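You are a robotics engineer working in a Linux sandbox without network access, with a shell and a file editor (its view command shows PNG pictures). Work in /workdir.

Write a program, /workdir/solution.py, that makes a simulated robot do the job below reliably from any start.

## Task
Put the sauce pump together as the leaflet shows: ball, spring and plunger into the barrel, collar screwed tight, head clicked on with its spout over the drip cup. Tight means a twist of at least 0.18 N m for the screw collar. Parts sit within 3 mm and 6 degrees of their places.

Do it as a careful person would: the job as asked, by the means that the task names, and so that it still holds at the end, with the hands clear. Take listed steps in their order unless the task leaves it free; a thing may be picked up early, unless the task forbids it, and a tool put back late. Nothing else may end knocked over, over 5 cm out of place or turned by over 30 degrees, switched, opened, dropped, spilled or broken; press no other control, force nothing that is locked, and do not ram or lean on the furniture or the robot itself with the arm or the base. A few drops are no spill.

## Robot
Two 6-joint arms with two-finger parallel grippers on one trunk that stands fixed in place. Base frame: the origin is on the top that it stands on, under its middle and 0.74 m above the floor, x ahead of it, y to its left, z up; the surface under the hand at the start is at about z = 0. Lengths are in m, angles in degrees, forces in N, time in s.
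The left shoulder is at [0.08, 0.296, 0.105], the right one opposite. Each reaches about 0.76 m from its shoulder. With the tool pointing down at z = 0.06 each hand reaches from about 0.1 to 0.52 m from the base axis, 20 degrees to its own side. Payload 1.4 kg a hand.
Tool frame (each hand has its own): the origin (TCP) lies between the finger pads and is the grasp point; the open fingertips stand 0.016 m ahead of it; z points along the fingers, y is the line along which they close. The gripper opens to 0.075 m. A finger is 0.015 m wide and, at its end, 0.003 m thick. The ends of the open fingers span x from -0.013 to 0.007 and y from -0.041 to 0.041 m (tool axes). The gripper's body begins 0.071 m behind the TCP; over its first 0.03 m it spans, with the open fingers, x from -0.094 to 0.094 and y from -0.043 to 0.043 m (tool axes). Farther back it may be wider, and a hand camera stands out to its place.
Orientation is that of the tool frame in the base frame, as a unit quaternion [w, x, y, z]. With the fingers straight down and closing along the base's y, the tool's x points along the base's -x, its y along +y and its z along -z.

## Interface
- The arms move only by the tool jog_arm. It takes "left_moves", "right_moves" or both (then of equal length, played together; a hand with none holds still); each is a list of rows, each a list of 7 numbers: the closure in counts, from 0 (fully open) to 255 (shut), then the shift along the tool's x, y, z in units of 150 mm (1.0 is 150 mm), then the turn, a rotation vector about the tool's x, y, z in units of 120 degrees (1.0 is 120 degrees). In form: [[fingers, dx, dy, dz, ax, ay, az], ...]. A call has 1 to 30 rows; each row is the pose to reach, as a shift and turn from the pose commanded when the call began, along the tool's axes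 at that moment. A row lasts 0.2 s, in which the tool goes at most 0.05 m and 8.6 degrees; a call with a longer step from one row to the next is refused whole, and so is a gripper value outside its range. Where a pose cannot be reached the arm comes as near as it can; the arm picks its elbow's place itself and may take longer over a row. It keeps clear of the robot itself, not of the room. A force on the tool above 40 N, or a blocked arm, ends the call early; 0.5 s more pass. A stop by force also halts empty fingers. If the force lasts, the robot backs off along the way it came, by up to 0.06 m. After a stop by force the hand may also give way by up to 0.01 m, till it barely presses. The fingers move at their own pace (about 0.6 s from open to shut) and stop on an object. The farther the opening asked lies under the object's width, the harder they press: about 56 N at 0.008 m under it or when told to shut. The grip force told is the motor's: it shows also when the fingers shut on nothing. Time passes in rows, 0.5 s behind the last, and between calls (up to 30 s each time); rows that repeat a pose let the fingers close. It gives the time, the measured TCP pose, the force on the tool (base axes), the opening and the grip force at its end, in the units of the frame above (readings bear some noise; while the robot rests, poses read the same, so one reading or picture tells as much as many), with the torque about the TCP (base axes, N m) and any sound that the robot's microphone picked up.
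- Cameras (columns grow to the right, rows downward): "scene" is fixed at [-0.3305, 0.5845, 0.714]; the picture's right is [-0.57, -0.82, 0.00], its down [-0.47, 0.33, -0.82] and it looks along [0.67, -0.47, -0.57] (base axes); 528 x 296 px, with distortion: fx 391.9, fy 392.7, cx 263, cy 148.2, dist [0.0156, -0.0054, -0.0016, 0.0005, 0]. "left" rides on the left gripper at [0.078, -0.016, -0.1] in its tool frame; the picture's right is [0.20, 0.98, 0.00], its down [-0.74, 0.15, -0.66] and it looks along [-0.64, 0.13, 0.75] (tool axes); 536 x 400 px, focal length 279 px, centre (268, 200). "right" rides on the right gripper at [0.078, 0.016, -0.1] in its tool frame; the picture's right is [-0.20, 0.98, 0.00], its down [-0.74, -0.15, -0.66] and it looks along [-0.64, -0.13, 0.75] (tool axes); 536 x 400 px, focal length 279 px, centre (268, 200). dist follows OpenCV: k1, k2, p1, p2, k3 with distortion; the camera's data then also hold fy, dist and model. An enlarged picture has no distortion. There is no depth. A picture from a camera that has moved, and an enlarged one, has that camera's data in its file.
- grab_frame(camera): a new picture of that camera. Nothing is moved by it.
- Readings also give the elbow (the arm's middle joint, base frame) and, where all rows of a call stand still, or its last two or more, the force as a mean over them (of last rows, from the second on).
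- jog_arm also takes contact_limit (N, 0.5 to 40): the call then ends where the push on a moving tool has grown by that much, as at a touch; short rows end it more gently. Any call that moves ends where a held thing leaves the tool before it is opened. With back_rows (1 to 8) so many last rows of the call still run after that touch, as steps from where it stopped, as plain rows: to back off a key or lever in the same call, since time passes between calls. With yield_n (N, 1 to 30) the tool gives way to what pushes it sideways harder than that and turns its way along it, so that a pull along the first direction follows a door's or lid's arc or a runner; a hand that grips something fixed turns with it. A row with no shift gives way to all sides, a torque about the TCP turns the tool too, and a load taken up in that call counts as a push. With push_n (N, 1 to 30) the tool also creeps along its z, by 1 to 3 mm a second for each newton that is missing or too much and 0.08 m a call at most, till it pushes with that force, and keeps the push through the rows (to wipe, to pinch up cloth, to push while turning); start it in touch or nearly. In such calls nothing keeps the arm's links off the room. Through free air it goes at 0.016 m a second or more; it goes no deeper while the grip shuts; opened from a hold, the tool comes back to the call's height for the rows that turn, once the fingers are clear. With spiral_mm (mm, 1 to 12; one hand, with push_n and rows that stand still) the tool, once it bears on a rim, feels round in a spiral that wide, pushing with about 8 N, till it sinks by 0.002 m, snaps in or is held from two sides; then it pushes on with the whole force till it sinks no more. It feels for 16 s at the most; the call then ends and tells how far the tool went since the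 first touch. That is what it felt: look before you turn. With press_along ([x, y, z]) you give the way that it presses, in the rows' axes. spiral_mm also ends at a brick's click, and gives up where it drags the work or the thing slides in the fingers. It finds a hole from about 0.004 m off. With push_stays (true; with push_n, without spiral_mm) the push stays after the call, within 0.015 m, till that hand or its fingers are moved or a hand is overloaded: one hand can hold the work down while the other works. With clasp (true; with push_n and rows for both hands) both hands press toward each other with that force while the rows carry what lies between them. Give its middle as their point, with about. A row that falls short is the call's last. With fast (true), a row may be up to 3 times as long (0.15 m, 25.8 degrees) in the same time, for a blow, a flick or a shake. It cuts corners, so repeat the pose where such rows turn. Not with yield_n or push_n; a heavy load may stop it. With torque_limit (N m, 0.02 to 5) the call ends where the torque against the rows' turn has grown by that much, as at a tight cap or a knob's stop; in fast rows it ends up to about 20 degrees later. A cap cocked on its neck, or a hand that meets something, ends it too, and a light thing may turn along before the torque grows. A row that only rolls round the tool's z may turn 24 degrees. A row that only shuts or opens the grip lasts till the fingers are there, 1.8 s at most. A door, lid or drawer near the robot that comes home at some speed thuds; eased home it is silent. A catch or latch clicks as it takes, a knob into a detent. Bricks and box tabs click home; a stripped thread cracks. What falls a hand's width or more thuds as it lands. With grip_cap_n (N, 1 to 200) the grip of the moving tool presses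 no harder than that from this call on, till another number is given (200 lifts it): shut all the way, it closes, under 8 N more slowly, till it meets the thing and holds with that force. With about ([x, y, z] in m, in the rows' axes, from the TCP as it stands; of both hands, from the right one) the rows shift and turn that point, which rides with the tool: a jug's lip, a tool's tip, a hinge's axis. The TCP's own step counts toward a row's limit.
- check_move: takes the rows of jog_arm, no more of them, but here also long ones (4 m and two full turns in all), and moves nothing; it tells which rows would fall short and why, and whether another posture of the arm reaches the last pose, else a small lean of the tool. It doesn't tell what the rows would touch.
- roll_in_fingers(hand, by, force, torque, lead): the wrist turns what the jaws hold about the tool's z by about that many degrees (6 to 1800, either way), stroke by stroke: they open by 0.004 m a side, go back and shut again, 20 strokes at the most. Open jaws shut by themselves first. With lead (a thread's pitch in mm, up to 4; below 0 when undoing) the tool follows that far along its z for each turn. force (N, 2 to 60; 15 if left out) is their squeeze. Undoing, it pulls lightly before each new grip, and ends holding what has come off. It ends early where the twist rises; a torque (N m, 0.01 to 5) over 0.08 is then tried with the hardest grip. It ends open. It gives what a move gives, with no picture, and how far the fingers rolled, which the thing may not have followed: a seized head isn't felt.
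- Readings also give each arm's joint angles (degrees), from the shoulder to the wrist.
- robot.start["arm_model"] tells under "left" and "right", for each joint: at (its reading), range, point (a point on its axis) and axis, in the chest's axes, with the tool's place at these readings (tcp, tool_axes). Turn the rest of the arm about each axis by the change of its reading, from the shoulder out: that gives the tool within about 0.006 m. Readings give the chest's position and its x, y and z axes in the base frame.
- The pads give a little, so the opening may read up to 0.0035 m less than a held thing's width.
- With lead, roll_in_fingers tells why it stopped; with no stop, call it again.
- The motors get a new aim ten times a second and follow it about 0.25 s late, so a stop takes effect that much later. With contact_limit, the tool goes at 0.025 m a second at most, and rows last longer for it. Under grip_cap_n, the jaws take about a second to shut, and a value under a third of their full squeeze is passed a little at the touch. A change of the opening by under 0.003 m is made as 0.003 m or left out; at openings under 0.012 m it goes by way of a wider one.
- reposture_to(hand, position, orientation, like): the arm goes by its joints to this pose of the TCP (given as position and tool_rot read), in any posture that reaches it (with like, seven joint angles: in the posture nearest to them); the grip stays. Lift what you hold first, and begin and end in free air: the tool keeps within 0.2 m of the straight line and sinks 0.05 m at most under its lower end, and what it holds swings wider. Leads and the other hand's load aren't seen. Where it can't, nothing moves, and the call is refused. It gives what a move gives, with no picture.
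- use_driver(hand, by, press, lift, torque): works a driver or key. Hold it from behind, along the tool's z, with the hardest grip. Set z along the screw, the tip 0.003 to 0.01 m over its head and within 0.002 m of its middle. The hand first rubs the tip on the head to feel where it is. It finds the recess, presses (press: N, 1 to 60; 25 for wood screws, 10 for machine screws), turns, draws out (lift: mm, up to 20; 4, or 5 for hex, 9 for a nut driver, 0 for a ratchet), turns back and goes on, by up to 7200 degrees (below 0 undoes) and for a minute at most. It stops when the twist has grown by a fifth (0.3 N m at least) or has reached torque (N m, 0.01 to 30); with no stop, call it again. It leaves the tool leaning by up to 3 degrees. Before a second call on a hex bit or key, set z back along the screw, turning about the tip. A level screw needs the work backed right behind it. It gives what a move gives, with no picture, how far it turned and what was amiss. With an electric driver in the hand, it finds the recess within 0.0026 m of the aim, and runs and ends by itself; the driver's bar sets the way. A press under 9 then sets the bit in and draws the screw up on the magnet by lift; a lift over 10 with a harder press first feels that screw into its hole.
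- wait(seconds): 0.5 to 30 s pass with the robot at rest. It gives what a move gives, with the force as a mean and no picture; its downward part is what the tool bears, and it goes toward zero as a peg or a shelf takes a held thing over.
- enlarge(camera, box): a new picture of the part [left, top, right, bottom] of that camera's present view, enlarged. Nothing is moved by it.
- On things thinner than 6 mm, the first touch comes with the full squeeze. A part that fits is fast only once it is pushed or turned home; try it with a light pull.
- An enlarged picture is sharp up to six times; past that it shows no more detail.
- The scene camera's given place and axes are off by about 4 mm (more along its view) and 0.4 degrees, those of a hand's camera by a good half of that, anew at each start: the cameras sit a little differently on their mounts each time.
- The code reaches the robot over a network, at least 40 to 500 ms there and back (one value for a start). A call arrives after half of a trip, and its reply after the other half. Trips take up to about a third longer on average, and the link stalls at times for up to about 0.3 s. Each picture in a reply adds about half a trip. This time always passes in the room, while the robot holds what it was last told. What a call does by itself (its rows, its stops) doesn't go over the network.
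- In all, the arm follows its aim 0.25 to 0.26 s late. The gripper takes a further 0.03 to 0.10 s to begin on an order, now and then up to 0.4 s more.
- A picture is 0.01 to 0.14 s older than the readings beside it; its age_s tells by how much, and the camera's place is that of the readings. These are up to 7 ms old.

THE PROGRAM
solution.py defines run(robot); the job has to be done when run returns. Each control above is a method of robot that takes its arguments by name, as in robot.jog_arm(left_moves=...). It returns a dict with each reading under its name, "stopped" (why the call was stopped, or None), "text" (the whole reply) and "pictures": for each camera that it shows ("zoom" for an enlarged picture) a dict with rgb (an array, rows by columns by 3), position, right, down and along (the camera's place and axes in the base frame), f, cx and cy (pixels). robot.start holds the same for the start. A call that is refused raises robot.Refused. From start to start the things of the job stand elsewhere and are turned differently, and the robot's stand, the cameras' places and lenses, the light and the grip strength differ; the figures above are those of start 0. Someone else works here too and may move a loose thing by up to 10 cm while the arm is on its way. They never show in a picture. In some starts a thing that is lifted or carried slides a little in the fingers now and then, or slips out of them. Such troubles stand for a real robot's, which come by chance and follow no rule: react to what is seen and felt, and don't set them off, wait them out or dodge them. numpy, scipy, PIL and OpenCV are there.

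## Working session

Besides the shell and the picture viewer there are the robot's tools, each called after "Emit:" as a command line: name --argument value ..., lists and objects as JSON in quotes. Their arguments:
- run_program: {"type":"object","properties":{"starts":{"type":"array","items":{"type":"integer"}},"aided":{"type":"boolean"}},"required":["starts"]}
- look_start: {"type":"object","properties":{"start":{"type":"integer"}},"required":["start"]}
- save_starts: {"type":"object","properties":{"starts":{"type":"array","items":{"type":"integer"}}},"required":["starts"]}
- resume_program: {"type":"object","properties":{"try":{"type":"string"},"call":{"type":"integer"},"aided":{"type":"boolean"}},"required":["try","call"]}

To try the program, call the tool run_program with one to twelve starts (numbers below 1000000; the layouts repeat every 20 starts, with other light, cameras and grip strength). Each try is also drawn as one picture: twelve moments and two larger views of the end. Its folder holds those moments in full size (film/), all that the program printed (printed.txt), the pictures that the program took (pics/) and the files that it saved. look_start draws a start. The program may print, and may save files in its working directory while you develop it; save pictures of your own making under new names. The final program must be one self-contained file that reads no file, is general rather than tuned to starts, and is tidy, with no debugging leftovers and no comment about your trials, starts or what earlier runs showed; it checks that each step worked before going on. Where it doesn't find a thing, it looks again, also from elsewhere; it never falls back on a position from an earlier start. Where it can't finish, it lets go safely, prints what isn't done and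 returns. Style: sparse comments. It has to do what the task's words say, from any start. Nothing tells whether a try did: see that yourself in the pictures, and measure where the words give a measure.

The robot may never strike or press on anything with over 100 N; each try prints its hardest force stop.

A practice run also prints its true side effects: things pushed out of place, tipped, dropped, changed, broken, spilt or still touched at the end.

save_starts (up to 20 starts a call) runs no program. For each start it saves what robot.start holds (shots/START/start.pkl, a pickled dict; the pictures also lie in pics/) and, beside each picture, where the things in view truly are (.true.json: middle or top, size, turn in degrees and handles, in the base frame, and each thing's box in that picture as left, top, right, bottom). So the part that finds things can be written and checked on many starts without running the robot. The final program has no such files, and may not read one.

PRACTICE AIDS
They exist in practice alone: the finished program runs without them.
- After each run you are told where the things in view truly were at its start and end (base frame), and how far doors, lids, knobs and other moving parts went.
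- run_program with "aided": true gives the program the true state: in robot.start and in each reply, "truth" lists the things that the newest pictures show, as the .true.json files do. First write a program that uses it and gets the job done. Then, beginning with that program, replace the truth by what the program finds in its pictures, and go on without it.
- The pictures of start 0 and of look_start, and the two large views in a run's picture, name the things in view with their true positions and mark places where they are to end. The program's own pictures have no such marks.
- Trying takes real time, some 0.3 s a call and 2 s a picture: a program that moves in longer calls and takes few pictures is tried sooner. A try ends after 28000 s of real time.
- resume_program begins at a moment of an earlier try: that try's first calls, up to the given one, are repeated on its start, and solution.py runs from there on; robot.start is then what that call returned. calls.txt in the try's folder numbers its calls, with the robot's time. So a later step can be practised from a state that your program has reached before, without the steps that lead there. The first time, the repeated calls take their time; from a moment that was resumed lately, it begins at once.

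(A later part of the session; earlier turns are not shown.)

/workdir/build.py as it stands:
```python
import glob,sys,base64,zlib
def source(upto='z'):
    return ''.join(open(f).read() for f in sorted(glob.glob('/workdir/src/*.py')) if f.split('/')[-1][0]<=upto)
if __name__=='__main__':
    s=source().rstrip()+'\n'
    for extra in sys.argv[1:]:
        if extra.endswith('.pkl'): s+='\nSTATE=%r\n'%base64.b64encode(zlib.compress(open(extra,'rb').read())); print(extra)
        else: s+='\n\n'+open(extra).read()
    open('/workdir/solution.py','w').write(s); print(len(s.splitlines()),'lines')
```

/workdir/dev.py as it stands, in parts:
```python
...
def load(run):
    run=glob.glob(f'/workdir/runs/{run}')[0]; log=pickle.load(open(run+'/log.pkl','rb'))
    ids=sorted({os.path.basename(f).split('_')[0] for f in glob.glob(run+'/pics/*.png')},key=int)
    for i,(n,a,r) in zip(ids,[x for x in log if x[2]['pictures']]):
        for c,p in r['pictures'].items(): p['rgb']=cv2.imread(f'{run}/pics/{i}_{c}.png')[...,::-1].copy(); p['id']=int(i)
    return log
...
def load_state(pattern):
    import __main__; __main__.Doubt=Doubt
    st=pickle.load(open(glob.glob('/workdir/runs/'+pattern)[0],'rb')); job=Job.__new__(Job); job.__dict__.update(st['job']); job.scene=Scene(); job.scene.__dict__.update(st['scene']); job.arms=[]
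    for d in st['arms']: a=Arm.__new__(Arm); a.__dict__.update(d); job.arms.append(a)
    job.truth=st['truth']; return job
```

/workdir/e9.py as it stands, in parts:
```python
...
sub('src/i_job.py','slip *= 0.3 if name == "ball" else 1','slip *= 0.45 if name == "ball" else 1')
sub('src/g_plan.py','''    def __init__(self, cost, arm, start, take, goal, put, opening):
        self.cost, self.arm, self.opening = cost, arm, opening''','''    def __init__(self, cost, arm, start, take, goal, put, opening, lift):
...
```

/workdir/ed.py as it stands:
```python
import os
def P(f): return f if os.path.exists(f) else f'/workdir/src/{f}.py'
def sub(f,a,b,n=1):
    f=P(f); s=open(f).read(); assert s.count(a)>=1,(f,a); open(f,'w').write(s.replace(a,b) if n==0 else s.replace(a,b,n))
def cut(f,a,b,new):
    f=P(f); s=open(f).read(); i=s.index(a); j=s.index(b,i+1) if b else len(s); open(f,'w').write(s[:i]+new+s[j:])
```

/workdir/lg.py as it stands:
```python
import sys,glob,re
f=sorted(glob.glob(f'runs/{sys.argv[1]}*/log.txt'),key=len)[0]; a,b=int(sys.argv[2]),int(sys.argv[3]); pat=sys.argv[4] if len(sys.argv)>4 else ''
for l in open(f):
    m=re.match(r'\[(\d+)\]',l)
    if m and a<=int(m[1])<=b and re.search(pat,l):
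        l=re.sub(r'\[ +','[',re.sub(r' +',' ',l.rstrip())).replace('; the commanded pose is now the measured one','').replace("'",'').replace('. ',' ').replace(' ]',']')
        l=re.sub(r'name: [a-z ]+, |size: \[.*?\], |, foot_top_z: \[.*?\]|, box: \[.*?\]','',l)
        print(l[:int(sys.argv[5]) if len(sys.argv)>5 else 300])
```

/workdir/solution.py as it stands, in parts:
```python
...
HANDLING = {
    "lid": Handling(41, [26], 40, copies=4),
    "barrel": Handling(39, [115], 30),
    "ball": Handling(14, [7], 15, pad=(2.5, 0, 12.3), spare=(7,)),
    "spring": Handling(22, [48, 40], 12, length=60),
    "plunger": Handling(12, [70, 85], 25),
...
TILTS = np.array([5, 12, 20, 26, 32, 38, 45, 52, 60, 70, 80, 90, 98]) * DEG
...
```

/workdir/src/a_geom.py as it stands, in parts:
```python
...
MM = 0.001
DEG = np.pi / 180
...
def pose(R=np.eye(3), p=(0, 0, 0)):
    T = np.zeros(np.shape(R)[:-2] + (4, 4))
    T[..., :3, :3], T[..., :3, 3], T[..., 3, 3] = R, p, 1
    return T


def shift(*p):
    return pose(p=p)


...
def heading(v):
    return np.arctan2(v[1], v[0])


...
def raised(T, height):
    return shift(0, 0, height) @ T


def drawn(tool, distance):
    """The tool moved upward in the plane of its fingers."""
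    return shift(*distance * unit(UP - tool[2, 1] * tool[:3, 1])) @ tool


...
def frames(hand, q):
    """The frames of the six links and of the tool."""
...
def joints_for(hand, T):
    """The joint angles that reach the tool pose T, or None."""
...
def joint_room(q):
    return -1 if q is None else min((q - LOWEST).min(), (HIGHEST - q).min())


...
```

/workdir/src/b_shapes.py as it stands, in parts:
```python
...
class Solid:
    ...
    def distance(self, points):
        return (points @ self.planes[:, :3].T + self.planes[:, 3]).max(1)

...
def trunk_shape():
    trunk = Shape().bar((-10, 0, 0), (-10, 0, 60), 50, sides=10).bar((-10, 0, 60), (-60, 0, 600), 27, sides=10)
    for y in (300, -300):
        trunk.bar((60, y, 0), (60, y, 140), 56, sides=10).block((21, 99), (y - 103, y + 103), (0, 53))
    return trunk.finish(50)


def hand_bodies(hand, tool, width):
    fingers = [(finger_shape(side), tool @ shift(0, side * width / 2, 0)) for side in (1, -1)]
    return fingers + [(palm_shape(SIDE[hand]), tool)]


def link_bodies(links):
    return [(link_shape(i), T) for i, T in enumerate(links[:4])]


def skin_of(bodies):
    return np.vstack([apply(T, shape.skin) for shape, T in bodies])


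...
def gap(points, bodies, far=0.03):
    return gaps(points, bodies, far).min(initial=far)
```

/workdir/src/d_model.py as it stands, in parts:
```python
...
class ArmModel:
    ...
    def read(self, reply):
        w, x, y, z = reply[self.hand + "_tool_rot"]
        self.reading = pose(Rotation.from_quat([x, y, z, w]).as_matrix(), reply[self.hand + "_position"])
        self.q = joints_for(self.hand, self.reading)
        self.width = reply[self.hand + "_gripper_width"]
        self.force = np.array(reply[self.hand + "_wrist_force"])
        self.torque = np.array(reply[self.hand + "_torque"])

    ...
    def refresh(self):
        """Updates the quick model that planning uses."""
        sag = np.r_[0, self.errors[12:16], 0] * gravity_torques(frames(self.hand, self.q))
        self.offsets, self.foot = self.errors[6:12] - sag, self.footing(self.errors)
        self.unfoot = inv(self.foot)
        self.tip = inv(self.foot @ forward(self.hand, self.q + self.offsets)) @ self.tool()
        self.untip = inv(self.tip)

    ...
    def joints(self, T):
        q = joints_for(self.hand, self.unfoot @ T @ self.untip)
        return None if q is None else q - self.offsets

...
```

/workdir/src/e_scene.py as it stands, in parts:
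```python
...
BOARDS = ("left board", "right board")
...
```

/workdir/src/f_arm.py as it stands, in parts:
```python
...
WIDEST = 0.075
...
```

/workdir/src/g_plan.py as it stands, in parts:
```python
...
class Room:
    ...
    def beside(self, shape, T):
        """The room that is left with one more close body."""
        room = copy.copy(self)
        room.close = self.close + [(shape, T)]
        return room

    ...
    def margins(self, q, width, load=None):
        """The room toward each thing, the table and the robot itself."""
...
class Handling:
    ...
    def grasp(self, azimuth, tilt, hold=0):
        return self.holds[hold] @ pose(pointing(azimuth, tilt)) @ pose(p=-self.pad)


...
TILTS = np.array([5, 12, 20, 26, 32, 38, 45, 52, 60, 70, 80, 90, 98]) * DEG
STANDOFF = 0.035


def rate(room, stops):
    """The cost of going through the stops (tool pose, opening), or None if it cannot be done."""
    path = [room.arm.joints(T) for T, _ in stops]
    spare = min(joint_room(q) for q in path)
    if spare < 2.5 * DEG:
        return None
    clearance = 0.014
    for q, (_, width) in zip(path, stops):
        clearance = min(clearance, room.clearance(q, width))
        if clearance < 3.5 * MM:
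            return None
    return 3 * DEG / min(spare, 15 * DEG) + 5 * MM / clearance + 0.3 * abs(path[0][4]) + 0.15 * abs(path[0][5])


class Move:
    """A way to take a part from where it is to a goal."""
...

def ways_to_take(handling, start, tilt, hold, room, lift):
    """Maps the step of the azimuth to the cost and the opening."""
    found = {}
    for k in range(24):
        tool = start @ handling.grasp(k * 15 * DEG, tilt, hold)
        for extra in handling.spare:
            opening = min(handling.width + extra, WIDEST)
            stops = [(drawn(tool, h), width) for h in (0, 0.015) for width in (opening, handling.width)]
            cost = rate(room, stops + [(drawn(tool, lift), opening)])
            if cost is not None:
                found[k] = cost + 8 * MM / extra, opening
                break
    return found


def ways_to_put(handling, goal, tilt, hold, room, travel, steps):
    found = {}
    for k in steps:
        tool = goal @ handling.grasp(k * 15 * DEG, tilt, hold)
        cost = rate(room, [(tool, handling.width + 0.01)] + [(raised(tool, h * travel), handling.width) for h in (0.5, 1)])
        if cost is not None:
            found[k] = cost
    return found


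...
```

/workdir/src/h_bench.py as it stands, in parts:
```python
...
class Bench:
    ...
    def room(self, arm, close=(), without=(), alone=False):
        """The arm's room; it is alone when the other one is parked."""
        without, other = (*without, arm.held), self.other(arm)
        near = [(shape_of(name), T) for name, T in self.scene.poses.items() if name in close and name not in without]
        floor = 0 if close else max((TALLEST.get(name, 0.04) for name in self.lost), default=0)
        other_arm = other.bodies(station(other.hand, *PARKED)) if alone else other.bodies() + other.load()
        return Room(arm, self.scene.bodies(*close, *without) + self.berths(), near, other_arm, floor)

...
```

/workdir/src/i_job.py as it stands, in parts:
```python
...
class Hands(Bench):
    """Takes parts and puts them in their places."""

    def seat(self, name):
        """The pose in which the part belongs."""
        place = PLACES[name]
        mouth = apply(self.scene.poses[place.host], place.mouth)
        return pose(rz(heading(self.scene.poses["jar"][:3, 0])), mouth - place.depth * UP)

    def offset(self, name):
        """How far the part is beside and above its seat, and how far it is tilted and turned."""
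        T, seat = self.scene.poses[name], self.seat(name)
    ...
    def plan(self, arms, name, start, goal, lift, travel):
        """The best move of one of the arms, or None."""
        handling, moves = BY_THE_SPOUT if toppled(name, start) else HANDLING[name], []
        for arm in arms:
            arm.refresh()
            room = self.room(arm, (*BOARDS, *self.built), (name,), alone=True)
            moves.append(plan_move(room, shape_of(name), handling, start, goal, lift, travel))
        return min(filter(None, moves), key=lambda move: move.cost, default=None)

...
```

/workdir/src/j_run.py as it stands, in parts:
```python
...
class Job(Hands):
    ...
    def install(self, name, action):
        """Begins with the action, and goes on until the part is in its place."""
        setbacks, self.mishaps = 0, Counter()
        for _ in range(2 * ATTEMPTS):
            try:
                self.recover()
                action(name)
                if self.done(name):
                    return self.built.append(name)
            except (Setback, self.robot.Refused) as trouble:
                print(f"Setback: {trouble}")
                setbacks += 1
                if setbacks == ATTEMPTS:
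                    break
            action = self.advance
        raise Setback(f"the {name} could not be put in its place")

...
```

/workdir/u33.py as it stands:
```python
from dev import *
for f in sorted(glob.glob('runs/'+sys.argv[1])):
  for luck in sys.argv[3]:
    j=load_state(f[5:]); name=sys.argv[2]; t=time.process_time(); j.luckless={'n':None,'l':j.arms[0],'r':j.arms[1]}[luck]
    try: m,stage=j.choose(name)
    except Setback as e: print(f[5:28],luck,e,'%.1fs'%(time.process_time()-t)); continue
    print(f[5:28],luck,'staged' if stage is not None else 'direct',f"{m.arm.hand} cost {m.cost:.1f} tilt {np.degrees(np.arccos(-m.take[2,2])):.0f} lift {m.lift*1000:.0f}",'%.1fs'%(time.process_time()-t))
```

```bash
cd /workdir && python3 - <<'E'
from dev import *
from u55 import Q
E
python3 - <<'E' 2>&1 | tail -20
from dev import *
def Q(r,h):
    w,x,y,z=r[h+'_tool_rot']; return pose(Rotation.from_quat([x,y,z,w]).as_matrix(),r[h+'_position'])
for run,i,h in (('028_start49',607,'left'),('028_start49',652,'right'),('028_start47',597,'right')):
    log=pickle.load(open(f'runs/{run}/log.pkl','rb')); r=[x[2] for x in log[:i+1] if 'left_position' in x[2]][-1]; T=Q(r,h)
    for dz in (0,.015,.03,.045):
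        q=joints_for(h,raised(T,dz)); print(run,i,dz,None if q is None else np.degrees(q).round())
print([ (j['range']) for j in log[0][2]['arm_model']['left']['joints']] if 'joints' in log[0][2]['arm_model']['left'] else log[0][2]['arm_model']['left'])
E
python3 lg.py 028_start49 607 645 '[<>!] ' | cut -c1-160; python3 lg.py 028_start47 601 700 '[<>!] ' | cut -c1-160
```

```text
023_start14 194 l [-211  -13   13 -140   27 -188] F2 upper palm 57
023_start16 600 l [ 13  -4   5 -12 -19  16] F1 f2 f1 26
023_start16 601 l [ 13  -3   6 -13 -19  16] F1 f2 f1 26
023_start16 602 l [ 13  -3   6 -14 -19  16] F2 f2 f1 26
023_start16 603 l [ 19  -3   8 -22 -26  24] F1 f2 f1 26
023_start16 604 l [ 24  -3  11 -30 -32  32] F2 f2 f1 26
023_start16 609 l [ 30  -3  14 -39 -39  40] F1 f2 f1 26
023_start16 610 l [ 36  -2  17 -47 -46  48] F2 f2 f1 26
023_start16 611 l [ 41  -2  19 -56 -53  56] F2 f2 f1 26
023_start16 612 l [ 47  -2  22 -65 -59  64] F2 f2 f1 26
023_start16 613 l [ 14 -15  15 -23 -15  32] F1 f2 f1 14
023_start16 631 l [-2 -8  0  9  2 -1] F1 f2 f1 27
023_start19 643 r [ 0  2  1 -3  0 -1] F1 f1 f2 40
023_start19 644 r [ 0  2  1 -3  0 -1] F2 f1 f2 41
023_start19 645 r [ 0  2  1 -3  0 -1] F0 f1 f2 41
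023_start19 646 r [ 0  2  1 -4  0 -1] F2 f1 f2 40
023_start19 647 r [ 0  2  1 -4  0 -1] F1 f1 f2 40
023_start19 648 r [ 0  2  2 -5 -1 -1] F1 f1 f2 40
023_start19 649 r [ 0  1  1 -4  0 -1] F1 f1 f2 45
023_start19 650 r [ 0  1  2 -4  0 -2] F1 f1 f2 41
023_start19 667 r [ 0  2  1 -4  0  1] F1 f1 f2 40
023_start19 698 r [ 0  1  1 -3 -1  0] F2 f1 f2 41
023_start19 699 r [ 0  1  1 -3 -1  0] F3 f1 f2 40
023_start19 700 r [ 0  1  2 -3  0  0] F1 f1 f2 38
023_start19 701 r [ 0  2  2 -4  0  0] F1 f1 f2 37
023_start19 702 r [ 0  0  1 -3  0  0] F2 f1 f2 39
023_start19 703 r [ 0  0  2 -3  0  0] F2 f1 f2 39
023_start19 764 r [ 0  1  2 -3  0  0] F2 f1 f2 45
023_start19 798 r [-90 -26 -20  66  25 -32] F3 f1 f2 48
023_start25 590 l [0 1 2 3 0 0] F5 f2 f2 31
024_start28 128 r [ 0  0 -1 -3  0  0] F6 palm f1 27
024_start28 131 r [ 0  0 -1 -3  0 -1] F5 palm f1 25
027_start20 572 l [ 2 -2  1 -2  0  3] F3 f2 f1 45
027_start33 557 l [0 2 1 3 0 0] F6 f2 f2 29
027_start35 197 l [ 4  0  0  1 -3  3] F1 f1 palm 32
027_start35 240 l [ 15   8  -3   5 -27  25] F1 f1 palm 52
028_start26 629 r [0 3 3 4 1 0] F6 wrist f1 64
028_start50 665 l [ 28 -10   6 -10 -36  32] F1 f2 f1 36
028_start50 666 l [ 28 -10   7 -11 -36  32] F1 f2 f1 36
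028_start50 667 l [ 28 -10   7 -11 -36  32] F0 f2 f1 36
028_start50 668 l [ 39 -17  13 -21 -48  49] F1 f2 f1 36
028_start50 669 l [ 50 -24  19 -30 -59  66] F1 f2 f1 36
028_start50 674 l [ 62 -31  24 -40 -71  83] F1 f2 f1 36
028_start50 675 l [ 73 -38  30 -50 -83  99] F0 f2 f1 36
028_start50 676 l [ 84 -45  37 -60 -94 116] F1 f2 f1 36
028_start50 677 l [  96  -52   43  -70 -106  133] F1 f2 f1 36
028_start50 780 l [ -2  10 -25  23  -3  17] F3 palm f1 1
028_start50 784 l [ -3  10 -25  23   0  14] F2 palm f1 1
028_start50 787 l [ -2  10 -25  23  -4  17] F3 palm f1 2
028_start50 790 l [  2  10 -24  20 -12  16] F4 palm f1 7
028_start50 794 l [  1   9 -23  20  -8  13] F4 palm f1 6
0 15 20 7
15 20 9 3
20 25 33 13
25 30 71 31
30 35 103 12
35 40 120 19
40 50 264 41
50 70 259 24
028_start49 607 0 [-64.  56. -41.  48. -37.  48.]
028_start49 607 0.015 [-64.  56. -45.  51. -37.  48.]
028_start49 607 0.03 [-64.  56. -50.  55. -37.  48.]
028_start49 607 0.045 [-64.  58. -55.  60. -37.  48.]
028_start49 652 0 [ 42.  24. -42.  82.  40. -48.]
028_start49 652 0.015 [ 42.  28. -51.  88.  40. -48.]
028_start49 652 0.03 [ 42.  36. -72.  99.  40. -48.]
028_start49 652 0.045 None
028_start47 597 0 [ 57.  -2.  -8.  77.  27. -47.]
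028_start47 597 0.015 [ 57.  -1. -14.  81.  27. -47.]
028_start47 597 0.03 [ 57.   1. -19.  85.  27. -47.]
028_start47 597 0.045 [ 57.   3. -26.  89.  27. -47.]
{'at': [0.56, 25.38, 0.0, 75.4, 80.18, 89.43, 0.64], 'range': [[-148.0, 173.0], [-88.0, 118.0], [0.0, 0.0], [2.0, 175.0], [-88.0, 88.0], [2.0, 178.0], [-118.0, 118.0]], 'point': [[0.06, 0.3, -0.0409], [0.08, 0.2998, 0.0], [0.08, 0.2998, 0.0], [0.1931, 0.2987, 0.2386], [0.445, 0.2962, 0.2517], [0.4833, 0.2959, 0.1771], [0.4432, 0.2959, 0.1424]], 'axis': [[0.0, 0.0, -1.0], [0.0098, 1.0, 0.0], [0.0, 0.0, 0.0], [0.0098, 1.0, 0.0], [0.0098, 1.0, 0.0], [0.9998, -0.0098, -0.0165], [0.0166, 0.0099, 0.9998]], 'slides': [False, False, False, False, False, False, False], 'tcp': [0.397, 0.2946, 0.0122], 'tool_axes': [[-0.9999, -0.0014, 0.0167], [-0.0015, 1.0, -0.0098], [-0.0166, -0.0099, -0.9998]]}
[607] < grasp head (left, cost 3.3 tilt 45)
[607] !! carry head the left arm cannot reach
[609] > set_down
[622] > find head
[627] > confirm head
[633] < confirm head (True, array([252 , -155.4, 23.8]), head[0.251, -0.154, 0.022]y133.0t3)
[633] > carry head
[633] > grasp head
[644] < grasp head (right, cost 4.0 tilt 45)
[601] !! line_up head the right arm cannot reach
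[601] !! carry head the right arm cannot reach
[603] > set_down
[616] > find head
[623] > confirm head
[630] < confirm head (True, array([252.2, -190 , 23.8]), head[0.252, -0.191, 0.022]y-45.0t3)
[630] > carry head
[630] > grasp head
[641] < grasp head (right, cost 2.1 tilt 5)
[642] > set_down
[652] > carry head
[652] > grasp head
[665] < grasp head (left, cost 3.1 tilt 38)
[673] > line_up head
[697] > lower head
```

```bash
cd /workdir && python3 - <<'E'
from ed import *
sub('g_plan','STANDOFF = 0.035\n','STANDOFF = 0.035\nSLACK = 0.008\n')
sub('g_plan','[(drawn(tool, lift), opening)]','[(drawn(tool, lift + SLACK), opening)]')
sub('g_plan','[(raised(tool, h * travel), handling.width) for h in (0.5, 1)]','[(raised(tool, h), handling.width) for h in (travel / 2, travel + SLACK)]')
E
sed -i "s/j.luckless={'n':None,'l':j.arms\[0\],'r':j.arms\[1\]}\[luck\]/j.mishaps=Counter({j.arms[0]:2*(luck=='l'),j.arms[1]:2*(luck=='r')})/" u33.py; grep -n "def load_state" -A14 dev.py; ls runs/028_*/state*head.pkl runs/027_*/state*head.pkl | wc -l; (python3 u33.py '02[78]_*/state_*_head.pkl' cup n > v/o1.txt &  python3 u33.py '02[78]_*/state_*_ring.pkl' head n > v/o2.txt; wait); cat v/o1.txt v/o2.txt
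```

```text
79:def load_state(pattern):
80-    import __main__; __main__.Doubt=Doubt
81-    st=pickle.load(open(glob.glob('/workdir/runs/'+pattern)[0],'rb')); job=Job.__new__(Job); job.__dict__.update(st['job']); job.scene=Scene(); job.scene.__dict__.update(st['scene']); job.arms=[]
82-    for d in st['arms']: a=Arm.__new__(Arm); a.__dict__.update(d); job.arms.append(a)
83-    job.truth=st['truth']; return job
25
027_start20/state_0556_ n direct right cost 3.2 tilt 52 lift 45 6.9s
027_start20/state_0613_ n direct left cost 3.5 tilt 52 lift 20 4.5s
027_start23/state_0583_ n staged right cost 2.2 tilt 5 lift 45 8.9s
027_start23/state_0635_ n direct left cost 3.1 tilt 52 lift 19 5.5s
027_start24/state_0567_ n direct right cost 3.4 tilt 52 lift 45 4.8s
027_start24/state_0620_ n direct right cost 3.1 tilt 52 lift 20 4.8s
027_start28/state_0616_ n direct left cost 3.1 tilt 52 lift 45 5.2s
027_start28/state_0669_ n direct right cost 3.0 tilt 52 lift 19 5.4s
027_start32/state_0557_ n direct left cost 3.0 tilt 52 lift 45 6.9s
027_start32/state_0610_ n direct left cost 3.3 tilt 52 lift 20 4.9s
027_start33/state_0568_ n direct left cost 3.0 tilt 52 lift 45 6.7s
027_start33/state_0627_ n direct left cost 3.0 tilt 52 lift 19 5.4s
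027_start35/state_0593_ n no grasp serves for the cup 26.9s
027_start35/state_0662_ n no grasp serves for the cup 2.2s
028_start26/state_0640_ n direct left cost 3.1 tilt 52 lift 45 5.2s
028_start26/state_0692_ n direct left cost 3.0 tilt 52 lift 19 5.4s
028_start36/state_0621_ n direct right cost 3.2 tilt 52 lift 45 6.9s
028_start36/state_0701_ n direct right cost 3.3 tilt 52 lift 19 5.2s
028_start41/state_0644_ n direct left cost 3.4 tilt 52 lift 45 4.9s
028_start41/state_0699_ n direct right cost 3.2 tilt 52 lift 19 5.3s
028_start47/state_0715_ n no grasp serves for the cup 28.4s
028_start47/state_0769_ n no grasp serves for the cup 2.3s
028_start49/state_0726_ n direct left cost 3.2 tilt 52 lift 45 7.3s
028_start49/state_0779_ n direct left cost 3.3 tilt 52 lift 19 4.9s
028_start50/state_0643_ n direct right cost 3.5 tilt 52 lift 45 6.8s
027_start20/state_0507_ n direct right cost 3.8 tilt 38 lift 45 3.3s
027_start23/state_0534_ n direct right cost 2.7 tilt 32 lift 45 3.0s
027_start24/state_0520_ n direct right cost 2.6 tilt 32 lift 45 3.0s
027_start28/state_0566_ n direct right cost 2.8 tilt 32 lift 45 2.6s
027_start32/state_0507_ n direct right cost 2.9 tilt 38 lift 45 2.9s
027_start33/state_0519_ n direct left cost 2.6 tilt 38 lift 45 3.6s
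027_start35/state_0520_ n staged right cost 2.4 tilt 5 lift 45 8.2s
028_start26/state_0591_ n direct right cost 2.7 tilt 38 lift 45 3.2s
028_start36/state_0571_ n direct left cost 2.6 tilt 32 lift 45 4.8s
028_start41/state_0596_ n direct right cost 2.7 tilt 32 lift 45 3.1s
028_start47/state_0570_ n direct right cost 4.3 tilt 38 lift 45 3.4s
028_start49/state_0595_ n staged right cost 2.3 tilt 5 lift 45 10.3s
028_start50/state_0582_ n direct left cost 2.6 tilt 32 lift 45 4.9s
```

```bash
cd /workdir && cat > u58.py <<'E'
from dev import *
def parts(h,q,w):
    L=frames(h,q); B=link_bodies(L); p=skin_of(hand_bodies(h,L[-1],w)+B[3:4]); t=trunk_shape()
    return np.array([min(s.distance(p).min(),.08) for s in t.solids]+[gap(p,B[1:2],.08)])*1000
for f in sys.argv[1:]:
    j=load_state(f); j.mishaps=Counter(); name='cup'; H=HANDLING[name]; goal=j.seat(name); print(f,goal[:3,3]*1000,np.degrees(heading(goal[:3,0])))
    for arm in j.arms:
        arm.refresh(); room=j.room(arm,(*BOARDS,*j.built),(name,),alone=True); out=[]
        for tilt in TILTS:
            for k in range(24):
                tool=goal@H.grasp(k*15*DEG,tilt); stops=[(tool,H.width+.01),(raised(tool,.0195+SLACK),H.width)]
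                qs=[arm.joints(T) for T,_ in stops]
                if min(map(joint_room,qs))<2.5*DEG: continue
                M=np.min([room.margins(q,w) for q,(_,w) in zip(qs,stops)],0); out.append((M.min(),tilt/DEG,k,M.argmin(),len(room.close),np.degrees(qs[0]).round(),np.minimum(*[parts(arm.hand,q,.06) for q in qs]).round()))
        for o in sorted(out,key=lambda o:-o[0])[:5]: print(arm.hand,'%.1f'%(o[0]*1000),*o[1:])
E
python3 u58.py '027_start35/state_0593*' '028_start47/state_0715*'; python3 lg.py 028_start47 745 769 'register' | tail -6;  python3 lg.py 027_start35 640 662 'register' | tail -6
```

```text
027_start35/state_0593* [316.79 106.97   5.76] 93.02544765762686
left 0.0 38.0 9 20 11 [-24.  23.  12.  71. -36. 112.] [80. 80. 80. 80. 80. 80. 80.]
left -1.3 38.0 10 25 11 [-23.  16.  20.  58. -38.  94.] [80. 80. 80. 80. 80. 80. 80.]
left -2.4 52.0 11 24 11 [-17.  11.  33.  42. -52.  82.] [80. 80. 80. 80. 80. 80. 80.]
left -3.5 45.0 11 24 11 [-20.  10.  31.  43. -44.  78.] [80. 80. 80. 80. 80. 80. 80.]
left -4.5 38.0 11 24 11 [-24.   9.  29.  44. -37.  75.] [80. 80. 80. 80. 80. 80. 80.]
right 2.1 52.0 3 23 11 [ 46.  50. -29.  69.  52. -95.] [80. 80. 80. 80. 80. 80. 80.]
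right 1.2 52.0 2 23 11 [ 46.  37.  -6.  39.  50. -71.] [80. 80. 80. 80. 80. 80. 80.]
right 0.3 45.0 2 20 11 [ 48.  37. -10.  44.  43. -70.] [80. 80. 80. 80. 80. 80. 80.]
right 0.3 45.0 3 20 11 [ 48.  48. -29.  67.  45. -92.] [80. 80. 80. 80. 80. 80. 80.]
right 0.0 38.0 3 20 11 [ 50.  47. -30.  67.  38. -89.] [80. 80. 80. 80. 80. 80. 80.]
028_start47/state_0715* [277.26 -15.47   6.02] 86.73854999132318
left 2.1 52.0 9 22 11 [-39.  33.   0.  67. -50. 104.] [80. 80. 80. 80. 80. 80. 80.]
left 0.2 45.0 9 20 11 [-42.  31.   2.  64. -43.  99.] [80. 80. 80. 80. 80. 80. 80.]
left 0.0 38.0 9 20 11 [-45.  28.   2.  62. -37.  94.] [80. 80. 80. 80. 80. 80. 80.]
left 0.0 38.0 8 20 11 [-45.  36.  -9.  76. -35. 112.] [80. 80. 80. 80. 80. 80. 80.]
left -1.3 38.0 10 25 11 [-45.  21.  13.  46. -36.  75.] [80. 80. 80. 80. 80. 80. 80.]
right -0.0 38.0 4 20 11 [  40.   32.   -1.   76.   36. -113.] [80. 80. 80. 80. 80. 80. 80.]
right -0.1 38.0 3 20 11 [ 40.  24.   9.  62.  38. -95.] [80. 80. 80. 80. 80. 80. 80.]
right -0.3 45.0 3 23 11 [  37.   26.    9.   63.   45. -100.] [80. 80. 80. 80. 80. 80. 80.]
right -1.4 38.0 2 25 11 [ 40.  17.  19.  47.  37. -76.] [80. 80. 80. 80. 80. 80. 80.]
right -1.4 45.0 2 23 11 [ 37.  18.  21.  44.  44. -78.] [80. 80. 80. 80. 80. 80. 80.]
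[746] register r 0.4mm 0.01deg [12 9 26 67 61 -101.]
[758] register l 1.2mm 0.13deg [-40 31 -3 71 -44 102.]
[760] register r 0.2mm 0.08deg [12 9 26 67 61 -101.]
[765] register r 2.4mm 0.07deg [47 -15 4 60 28 -27.]
[769] register l 1.8mm 0.11deg [-80 -1 -14 80 31 -48.]
[651] register l 0.2mm 0.14deg [-17 -29 33 59 -23 35.]
[653] register r 2.1mm 0.25deg [46 47 -31 70 46 -94.]
[658] register l 1.5mm 0.16deg [-61 -13 0 78 29 -46.]
[662] register r 1.8mm 0.41deg [58 4 -14 50 21 -20.]
```

```bash
cd /workdir && python3 - <<'E'
from ed import *
sub('g_plan','[(drawn(tool, lift + SLACK), opening)]','[(drawn(tool, lift), opening)]')
sub('g_plan','[(raised(tool, h), handling.width) for h in (travel / 2, travel + SLACK)]','[(raised(tool, h * travel), handling.width) for h in (0.5, 1)]')
sub('g_plan','SLACK = 0.008\n','')
sub('g_plan','''    if spare < 2.5 * DEG:
''','''    if spare < 2.5 * DEG or joint_room(room.arm.joints(raised(stops[-1][0], 0.01))) < 1 * DEG:
''')
E
sed -i 's/.0195+SLACK/.0195/' u58.py; python3 u58.py '027_start35/state_0593*' '028_start47/state_0715*'; ls runs/02[2-8]*/state*head.pkl | wc -l
```

```text
027_start35/state_0593* [316.79 106.97   5.76] 93.02544765762686
left 3.8 38.0 9 25 11 [-24.  23.  12.  71. -36. 112.] [80. 80. 80. 80. 80. 80. 80.]
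left -1.3 38.0 10 25 11 [-23.  16.  20.  58. -38.  94.] [80. 80. 80. 80. 80. 80. 80.]
left -2.4 52.0 11 24 11 [-17.  11.  33.  42. -52.  82.] [80. 80. 80. 80. 80. 80. 80.]
left -3.5 45.0 11 24 11 [-20.  10.  31.  43. -44.  78.] [80. 80. 80. 80. 80. 80. 80.]
left -4.3 32.0 10 20 11 [-26.  15.  20.  57. -32.  90.] [80. 80. 80. 80. 80. 80. 80.]
right 7.1 45.0 3 25 11 [ 48.  48. -29.  67.  45. -92.] [80. 80. 80. 80. 80. 80. 80.]
right 3.8 38.0 3 25 11 [ 50.  47. -30.  67.  38. -89.] [80. 80. 80. 80. 80. 80. 80.]
right 2.1 52.0 3 23 11 [ 46.  50. -29.  69.  52. -95.] [80. 80. 80. 80. 80. 80. 80.]
right 1.2 52.0 2 23 11 [ 46.  37.  -6.  39.  50. -71.] [80. 80. 80. 80. 80. 80. 80.]
right 0.7 45.0 2 25 11 [ 48.  37. -10.  44.  43. -70.] [80. 80. 80. 80. 80. 80. 80.]
028_start47/state_0715* [277.26 -15.47   6.02] 86.73854999132318
left 7.1 45.0 9 22 11 [-42.  31.   2.  64. -43.  99.] [80. 80. 80. 80. 80. 80. 80.]
left 4.3 38.0 8 20 11 [-45.  36.  -9.  76. -35. 112.] [80. 80. 80. 80. 80. 80. 80.]
left 4.2 38.0 9 25 11 [-45.  28.   2.  62. -37.  94.] [80. 80. 80. 80. 80. 80. 80.]
left 2.1 52.0 9 22 11 [-39.  33.   0.  67. -50. 104.] [80. 80. 80. 80. 80. 80. 80.]
left -1.3 38.0 10 25 11 [-45.  21.  13.  46. -36.  75.] [80. 80. 80. 80. 80. 80. 80.]
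right 6.4 38.0 4 20 11 [  40.   32.   -1.   76.   36. -113.] [80. 80. 80. 80. 80. 80. 80.]
right 3.5 38.0 3 25 11 [ 40.  24.   9.  62.  38. -95.] [80. 80. 80. 80. 80. 80. 80.]
right -0.3 45.0 3 23 11 [  37.   26.    9.   63.   45. -100.] [80. 80. 80. 80. 80. 80. 80.]
right -1.4 38.0 2 25 11 [ 40.  17.  19.  47.  37. -76.] [80. 80. 80. 80. 80. 80. 80.]
right -1.4 45.0 2 23 11 [ 37.  18.  21.  44.  44. -78.] [80. 80. 80. 80. 80. 80. 80.]
52
```

```bash
cd /workdir && python3 - <<'E'
from ed import *
cut('g_plan','def ways_to_take(','# ---- END','') if 0 else None
s=open('src/g_plan.py').read()
s=s[:s.index('def ways_to_take(')]+'''def ways_to_take(handling, tools, room, lift):
    """Maps the index of each tool pose that serves to its cost and the opening."""
    found = {}
    for k, tool in enumerate(tools):
        for extra in handling.spare:
            opening = min(handling.width + extra, WIDEST)
            stops = [(drawn(tool, h), width) for h in (0, 0.015) for width in (opening, handling.width)]
            cost = rate(room, stops + [(drawn(tool, lift), opening)])
            if cost is not None:
                found[k] = cost + 8 * MM / extra, opening
                break
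    return found


def ways_to_put(handling, tools, room, travel, indices):
    found = {}
    for k in indices:
        stops = [(raised(tools[k], h * travel), handling.width) for h in (0.5, 1)]
        cost = rate(room, [(tools[k], handling.width + 0.01)] + stops)
        if cost is not None:
            found[k] = cost
    return found


def plan_move(room, shape, handling, start, goal, lift, travel, skew):
    """The cheapest grasp that serves at both ends, or None. The skew is added to the azimuths and tilts tried."""
    stride, taking, best = 24 // handling.copies, room.beside(shape, start), None
    for tilt, hold, flip in itertools.product(TILTS + skew[1], range(len(handling.holds)), handling.flips):
        toll = 0.8 * tilt + 0.2 * hold
        if best and toll + 1.4 > best.cost:
            break
        grasps = np.array([handling.grasp(k * 15 * DEG + skew[0], tilt, hold) for k in range(24)])
        takes = ways_to_take(handling, start @ flip @ grasps, taking, lift)
        puts = ways_to_put(handling, goal @ grasps, room, travel, {(k + i) % 24 for k in takes for i in range(0, 24, stride)})
        for (k, (cost, opening)), (j, more) in itertools.product(takes.items(), puts.items()):
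            if (j - k) % stride == 0 and (not best or cost + more + toll < best.cost):
                best = Move(cost + more + toll, room.arm, handling, start @ flip, grasps[k], goal, grasps[j], opening, lift)
    return best


'''
open('src/g_plan.py','w').write(s)
sub('i_job','start, goal, lift, travel))','start, goal, lift, travel, self.skew))')
sub('i_job','''    """Takes parts and puts them in their places."""
''','''    """Takes parts and puts them in their places."""
    skew = np.zeros(2)
''')
sub('j_run','''                setbacks += 1
''','''                setbacks += 1
                self.skew = self.scene.rng.uniform(-1, 1, 2) * (7.5 * DEG, 3 * DEG)
''')
E
cat > u59.py <<'E'
from dev import *
# cup reachability on every layout, the jar shifted as a mover might
seen=set(); rng=np.random.default_rng(1); part=int(sys.argv[1])
fs=sorted(glob.glob('runs/02[2-8]_*/state*_head.pkl'))
for f in fs:
    k=int(f.split('start')[1].split('/')[0])%20
    if k in seen or k%2!=part: continue
    seen.add(k); j=load_state(f[5:]); base=dict(j.scene.poses); out=[]
    if 'head' not in j.built: continue
    for trial in range(4):
        d=np.r_[rng.uniform(-.04,.04,2),0]*(trial>0); 
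        for n in j.built: j.scene.poses[n]=shift(*d)@base[n]
        goal=j.seat('cup'); H=HANDLING['cup']; n=[]
        for s in range(3):
            skew=rng.uniform(-1,1,2)*(7.5*DEG,3*DEG)*(s>0); c=0
            for arm in j.arms:
                arm.refresh(); room=j.room(arm,(*BOARDS,*j.built),('cup',),alone=True)
                for tilt in TILTS[3:10]+skew[1]: c+=len(ways_to_put(H,goal@np.array([H.grasp(k*15*DEG+skew[0],tilt) for k in range(24)]),room,.0195,range(24)))
            n.append(c)
        out.append(f'{(d[:2]*1000).round().astype(int)}{n}')
    print(k,'yaw %.0f'%np.degrees(heading(goal[:3,0])),*out,flush=True)
E
python3 u59.py 0 > v/o1.txt & python3 u59.py 1 > v/o2.txt; wait; cat v/o1.txt v/o2.txt
```

```text
14 yaw 99 [0 0][1, 1, 1] [  4 -38][3, 3, 2] [-29  -8][3, 1, 3] [37 18][2, 2, 1]
16 yaw -92 [0 0][26, 22, 19] [11 28][22, 20, 26] [-28  26][21, 24, 15] [28 29][21, 16, 24]
18 yaw -83 [0 0][20, 14, 23] [32 -6][22, 23, 24] [ 13 -20][28, 20, 22] [-10 -15][17, 12, 15]
2 yaw -91 [0 0][27, 27, 30] [ 25 -13][29, 22, 22] [-19  21][27, 28, 25] [ 7 27][21, 20, 18]
0 yaw -83 [0 0][8, 9, 7] [ 8 33][13, 13, 10] [ 0 23][10, 6, 13] [-16  28][9, 10, 11]
4 yaw -89 [0 0][12, 11, 11] [-24  39][8, 8, 6] [-39  -1][7, 9, 9] [-39 -16][11, 10, 10]
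8 yaw -94 [0 0][30, 31, 21] [ 5 -9][31, 33, 27] [ 23 -20][32, 33, 33] [-37 -25][27, 30, 28]
12 yaw -90 [0 0][10, 10, 12] [-4 37][13, 13, 10] [-31 -11][6, 6, 6] [19 12][24, 23, 17]
6 yaw -90 [0 0][33, 32, 25] [ 26 -35][31, 30, 33] [-13  30][32, 31, 23] [ -3 -33][33, 35, 36]
10 yaw -91 [0 0][16, 14, 22] [-12  20][12, 14, 12] [-6  6][16, 14, 14] [ 10 -20][17, 14, 18]
15 yaw 93 [0 0][3, 3, 3] [  4 -38][2, 2, 3] [-29  -8][4, 4, 3] [37 18][0, 1, 0]
17 yaw -94 [0 0][6, 10, 5] [11 28][12, 14, 12] [-28  26][11, 10, 6] [28 29][25, 18, 21]
19 yaw -92 [0 0][13, 12, 12] [32 -6][25, 29, 28] [ 13 -20][19, 12, 11] [-10 -15][7, 6, 11]
5 yaw -95 [0 0][9, 12, 9] [ 25 -13][11, 9, 10] [-19  21][10, 9, 9] [ 7 27][12, 10, 11]
9 yaw -92 [0 0][15, 22, 25] [ 8 33][21, 22, 18] [ 0 23][21, 19, 18] [-16  28][12, 12, 15]
11 yaw -92 [0 0][32, 30, 33] [-24  39][31, 28, 32] [-39  -1][24, 23, 24] [-39 -16][23, 25, 25]
3 yaw -97 [0 0][32, 32, 28] [ 5 -9][31, 33, 30] [ 23 -20][31, 33, 32] [-37 -25][18, 16, 16]
13 yaw -90 [0 0][32, 26, 34] [-4 37][32, 30, 20] [-31 -11][28, 26, 19] [19 12][33, 34, 30]
1 yaw -97 [0 0][32, 33, 23] [ 26 -35][32, 30, 31] [-13  30][22, 24, 16] [ -3 -33][31, 29, 29]
7 yaw 87 [0 0][5, 5, 4] [-12  20][5, 3, 4] [-6  6][4, 3, 5] [ 10 -20][6, 5, 6]
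```

```bash
cd /workdir && python3 build.py x_dev.py x2.py && python3 -c "import solution" && mkdir -p bak/r031 && cp src/*.py bak/r031/ && python3 u33.py '028_start47/state_0715*' cup n
```

```text
2329 lines
028_start47/state_0715_ n direct left cost 3.8 tilt 45 lift 45 7.1s
```

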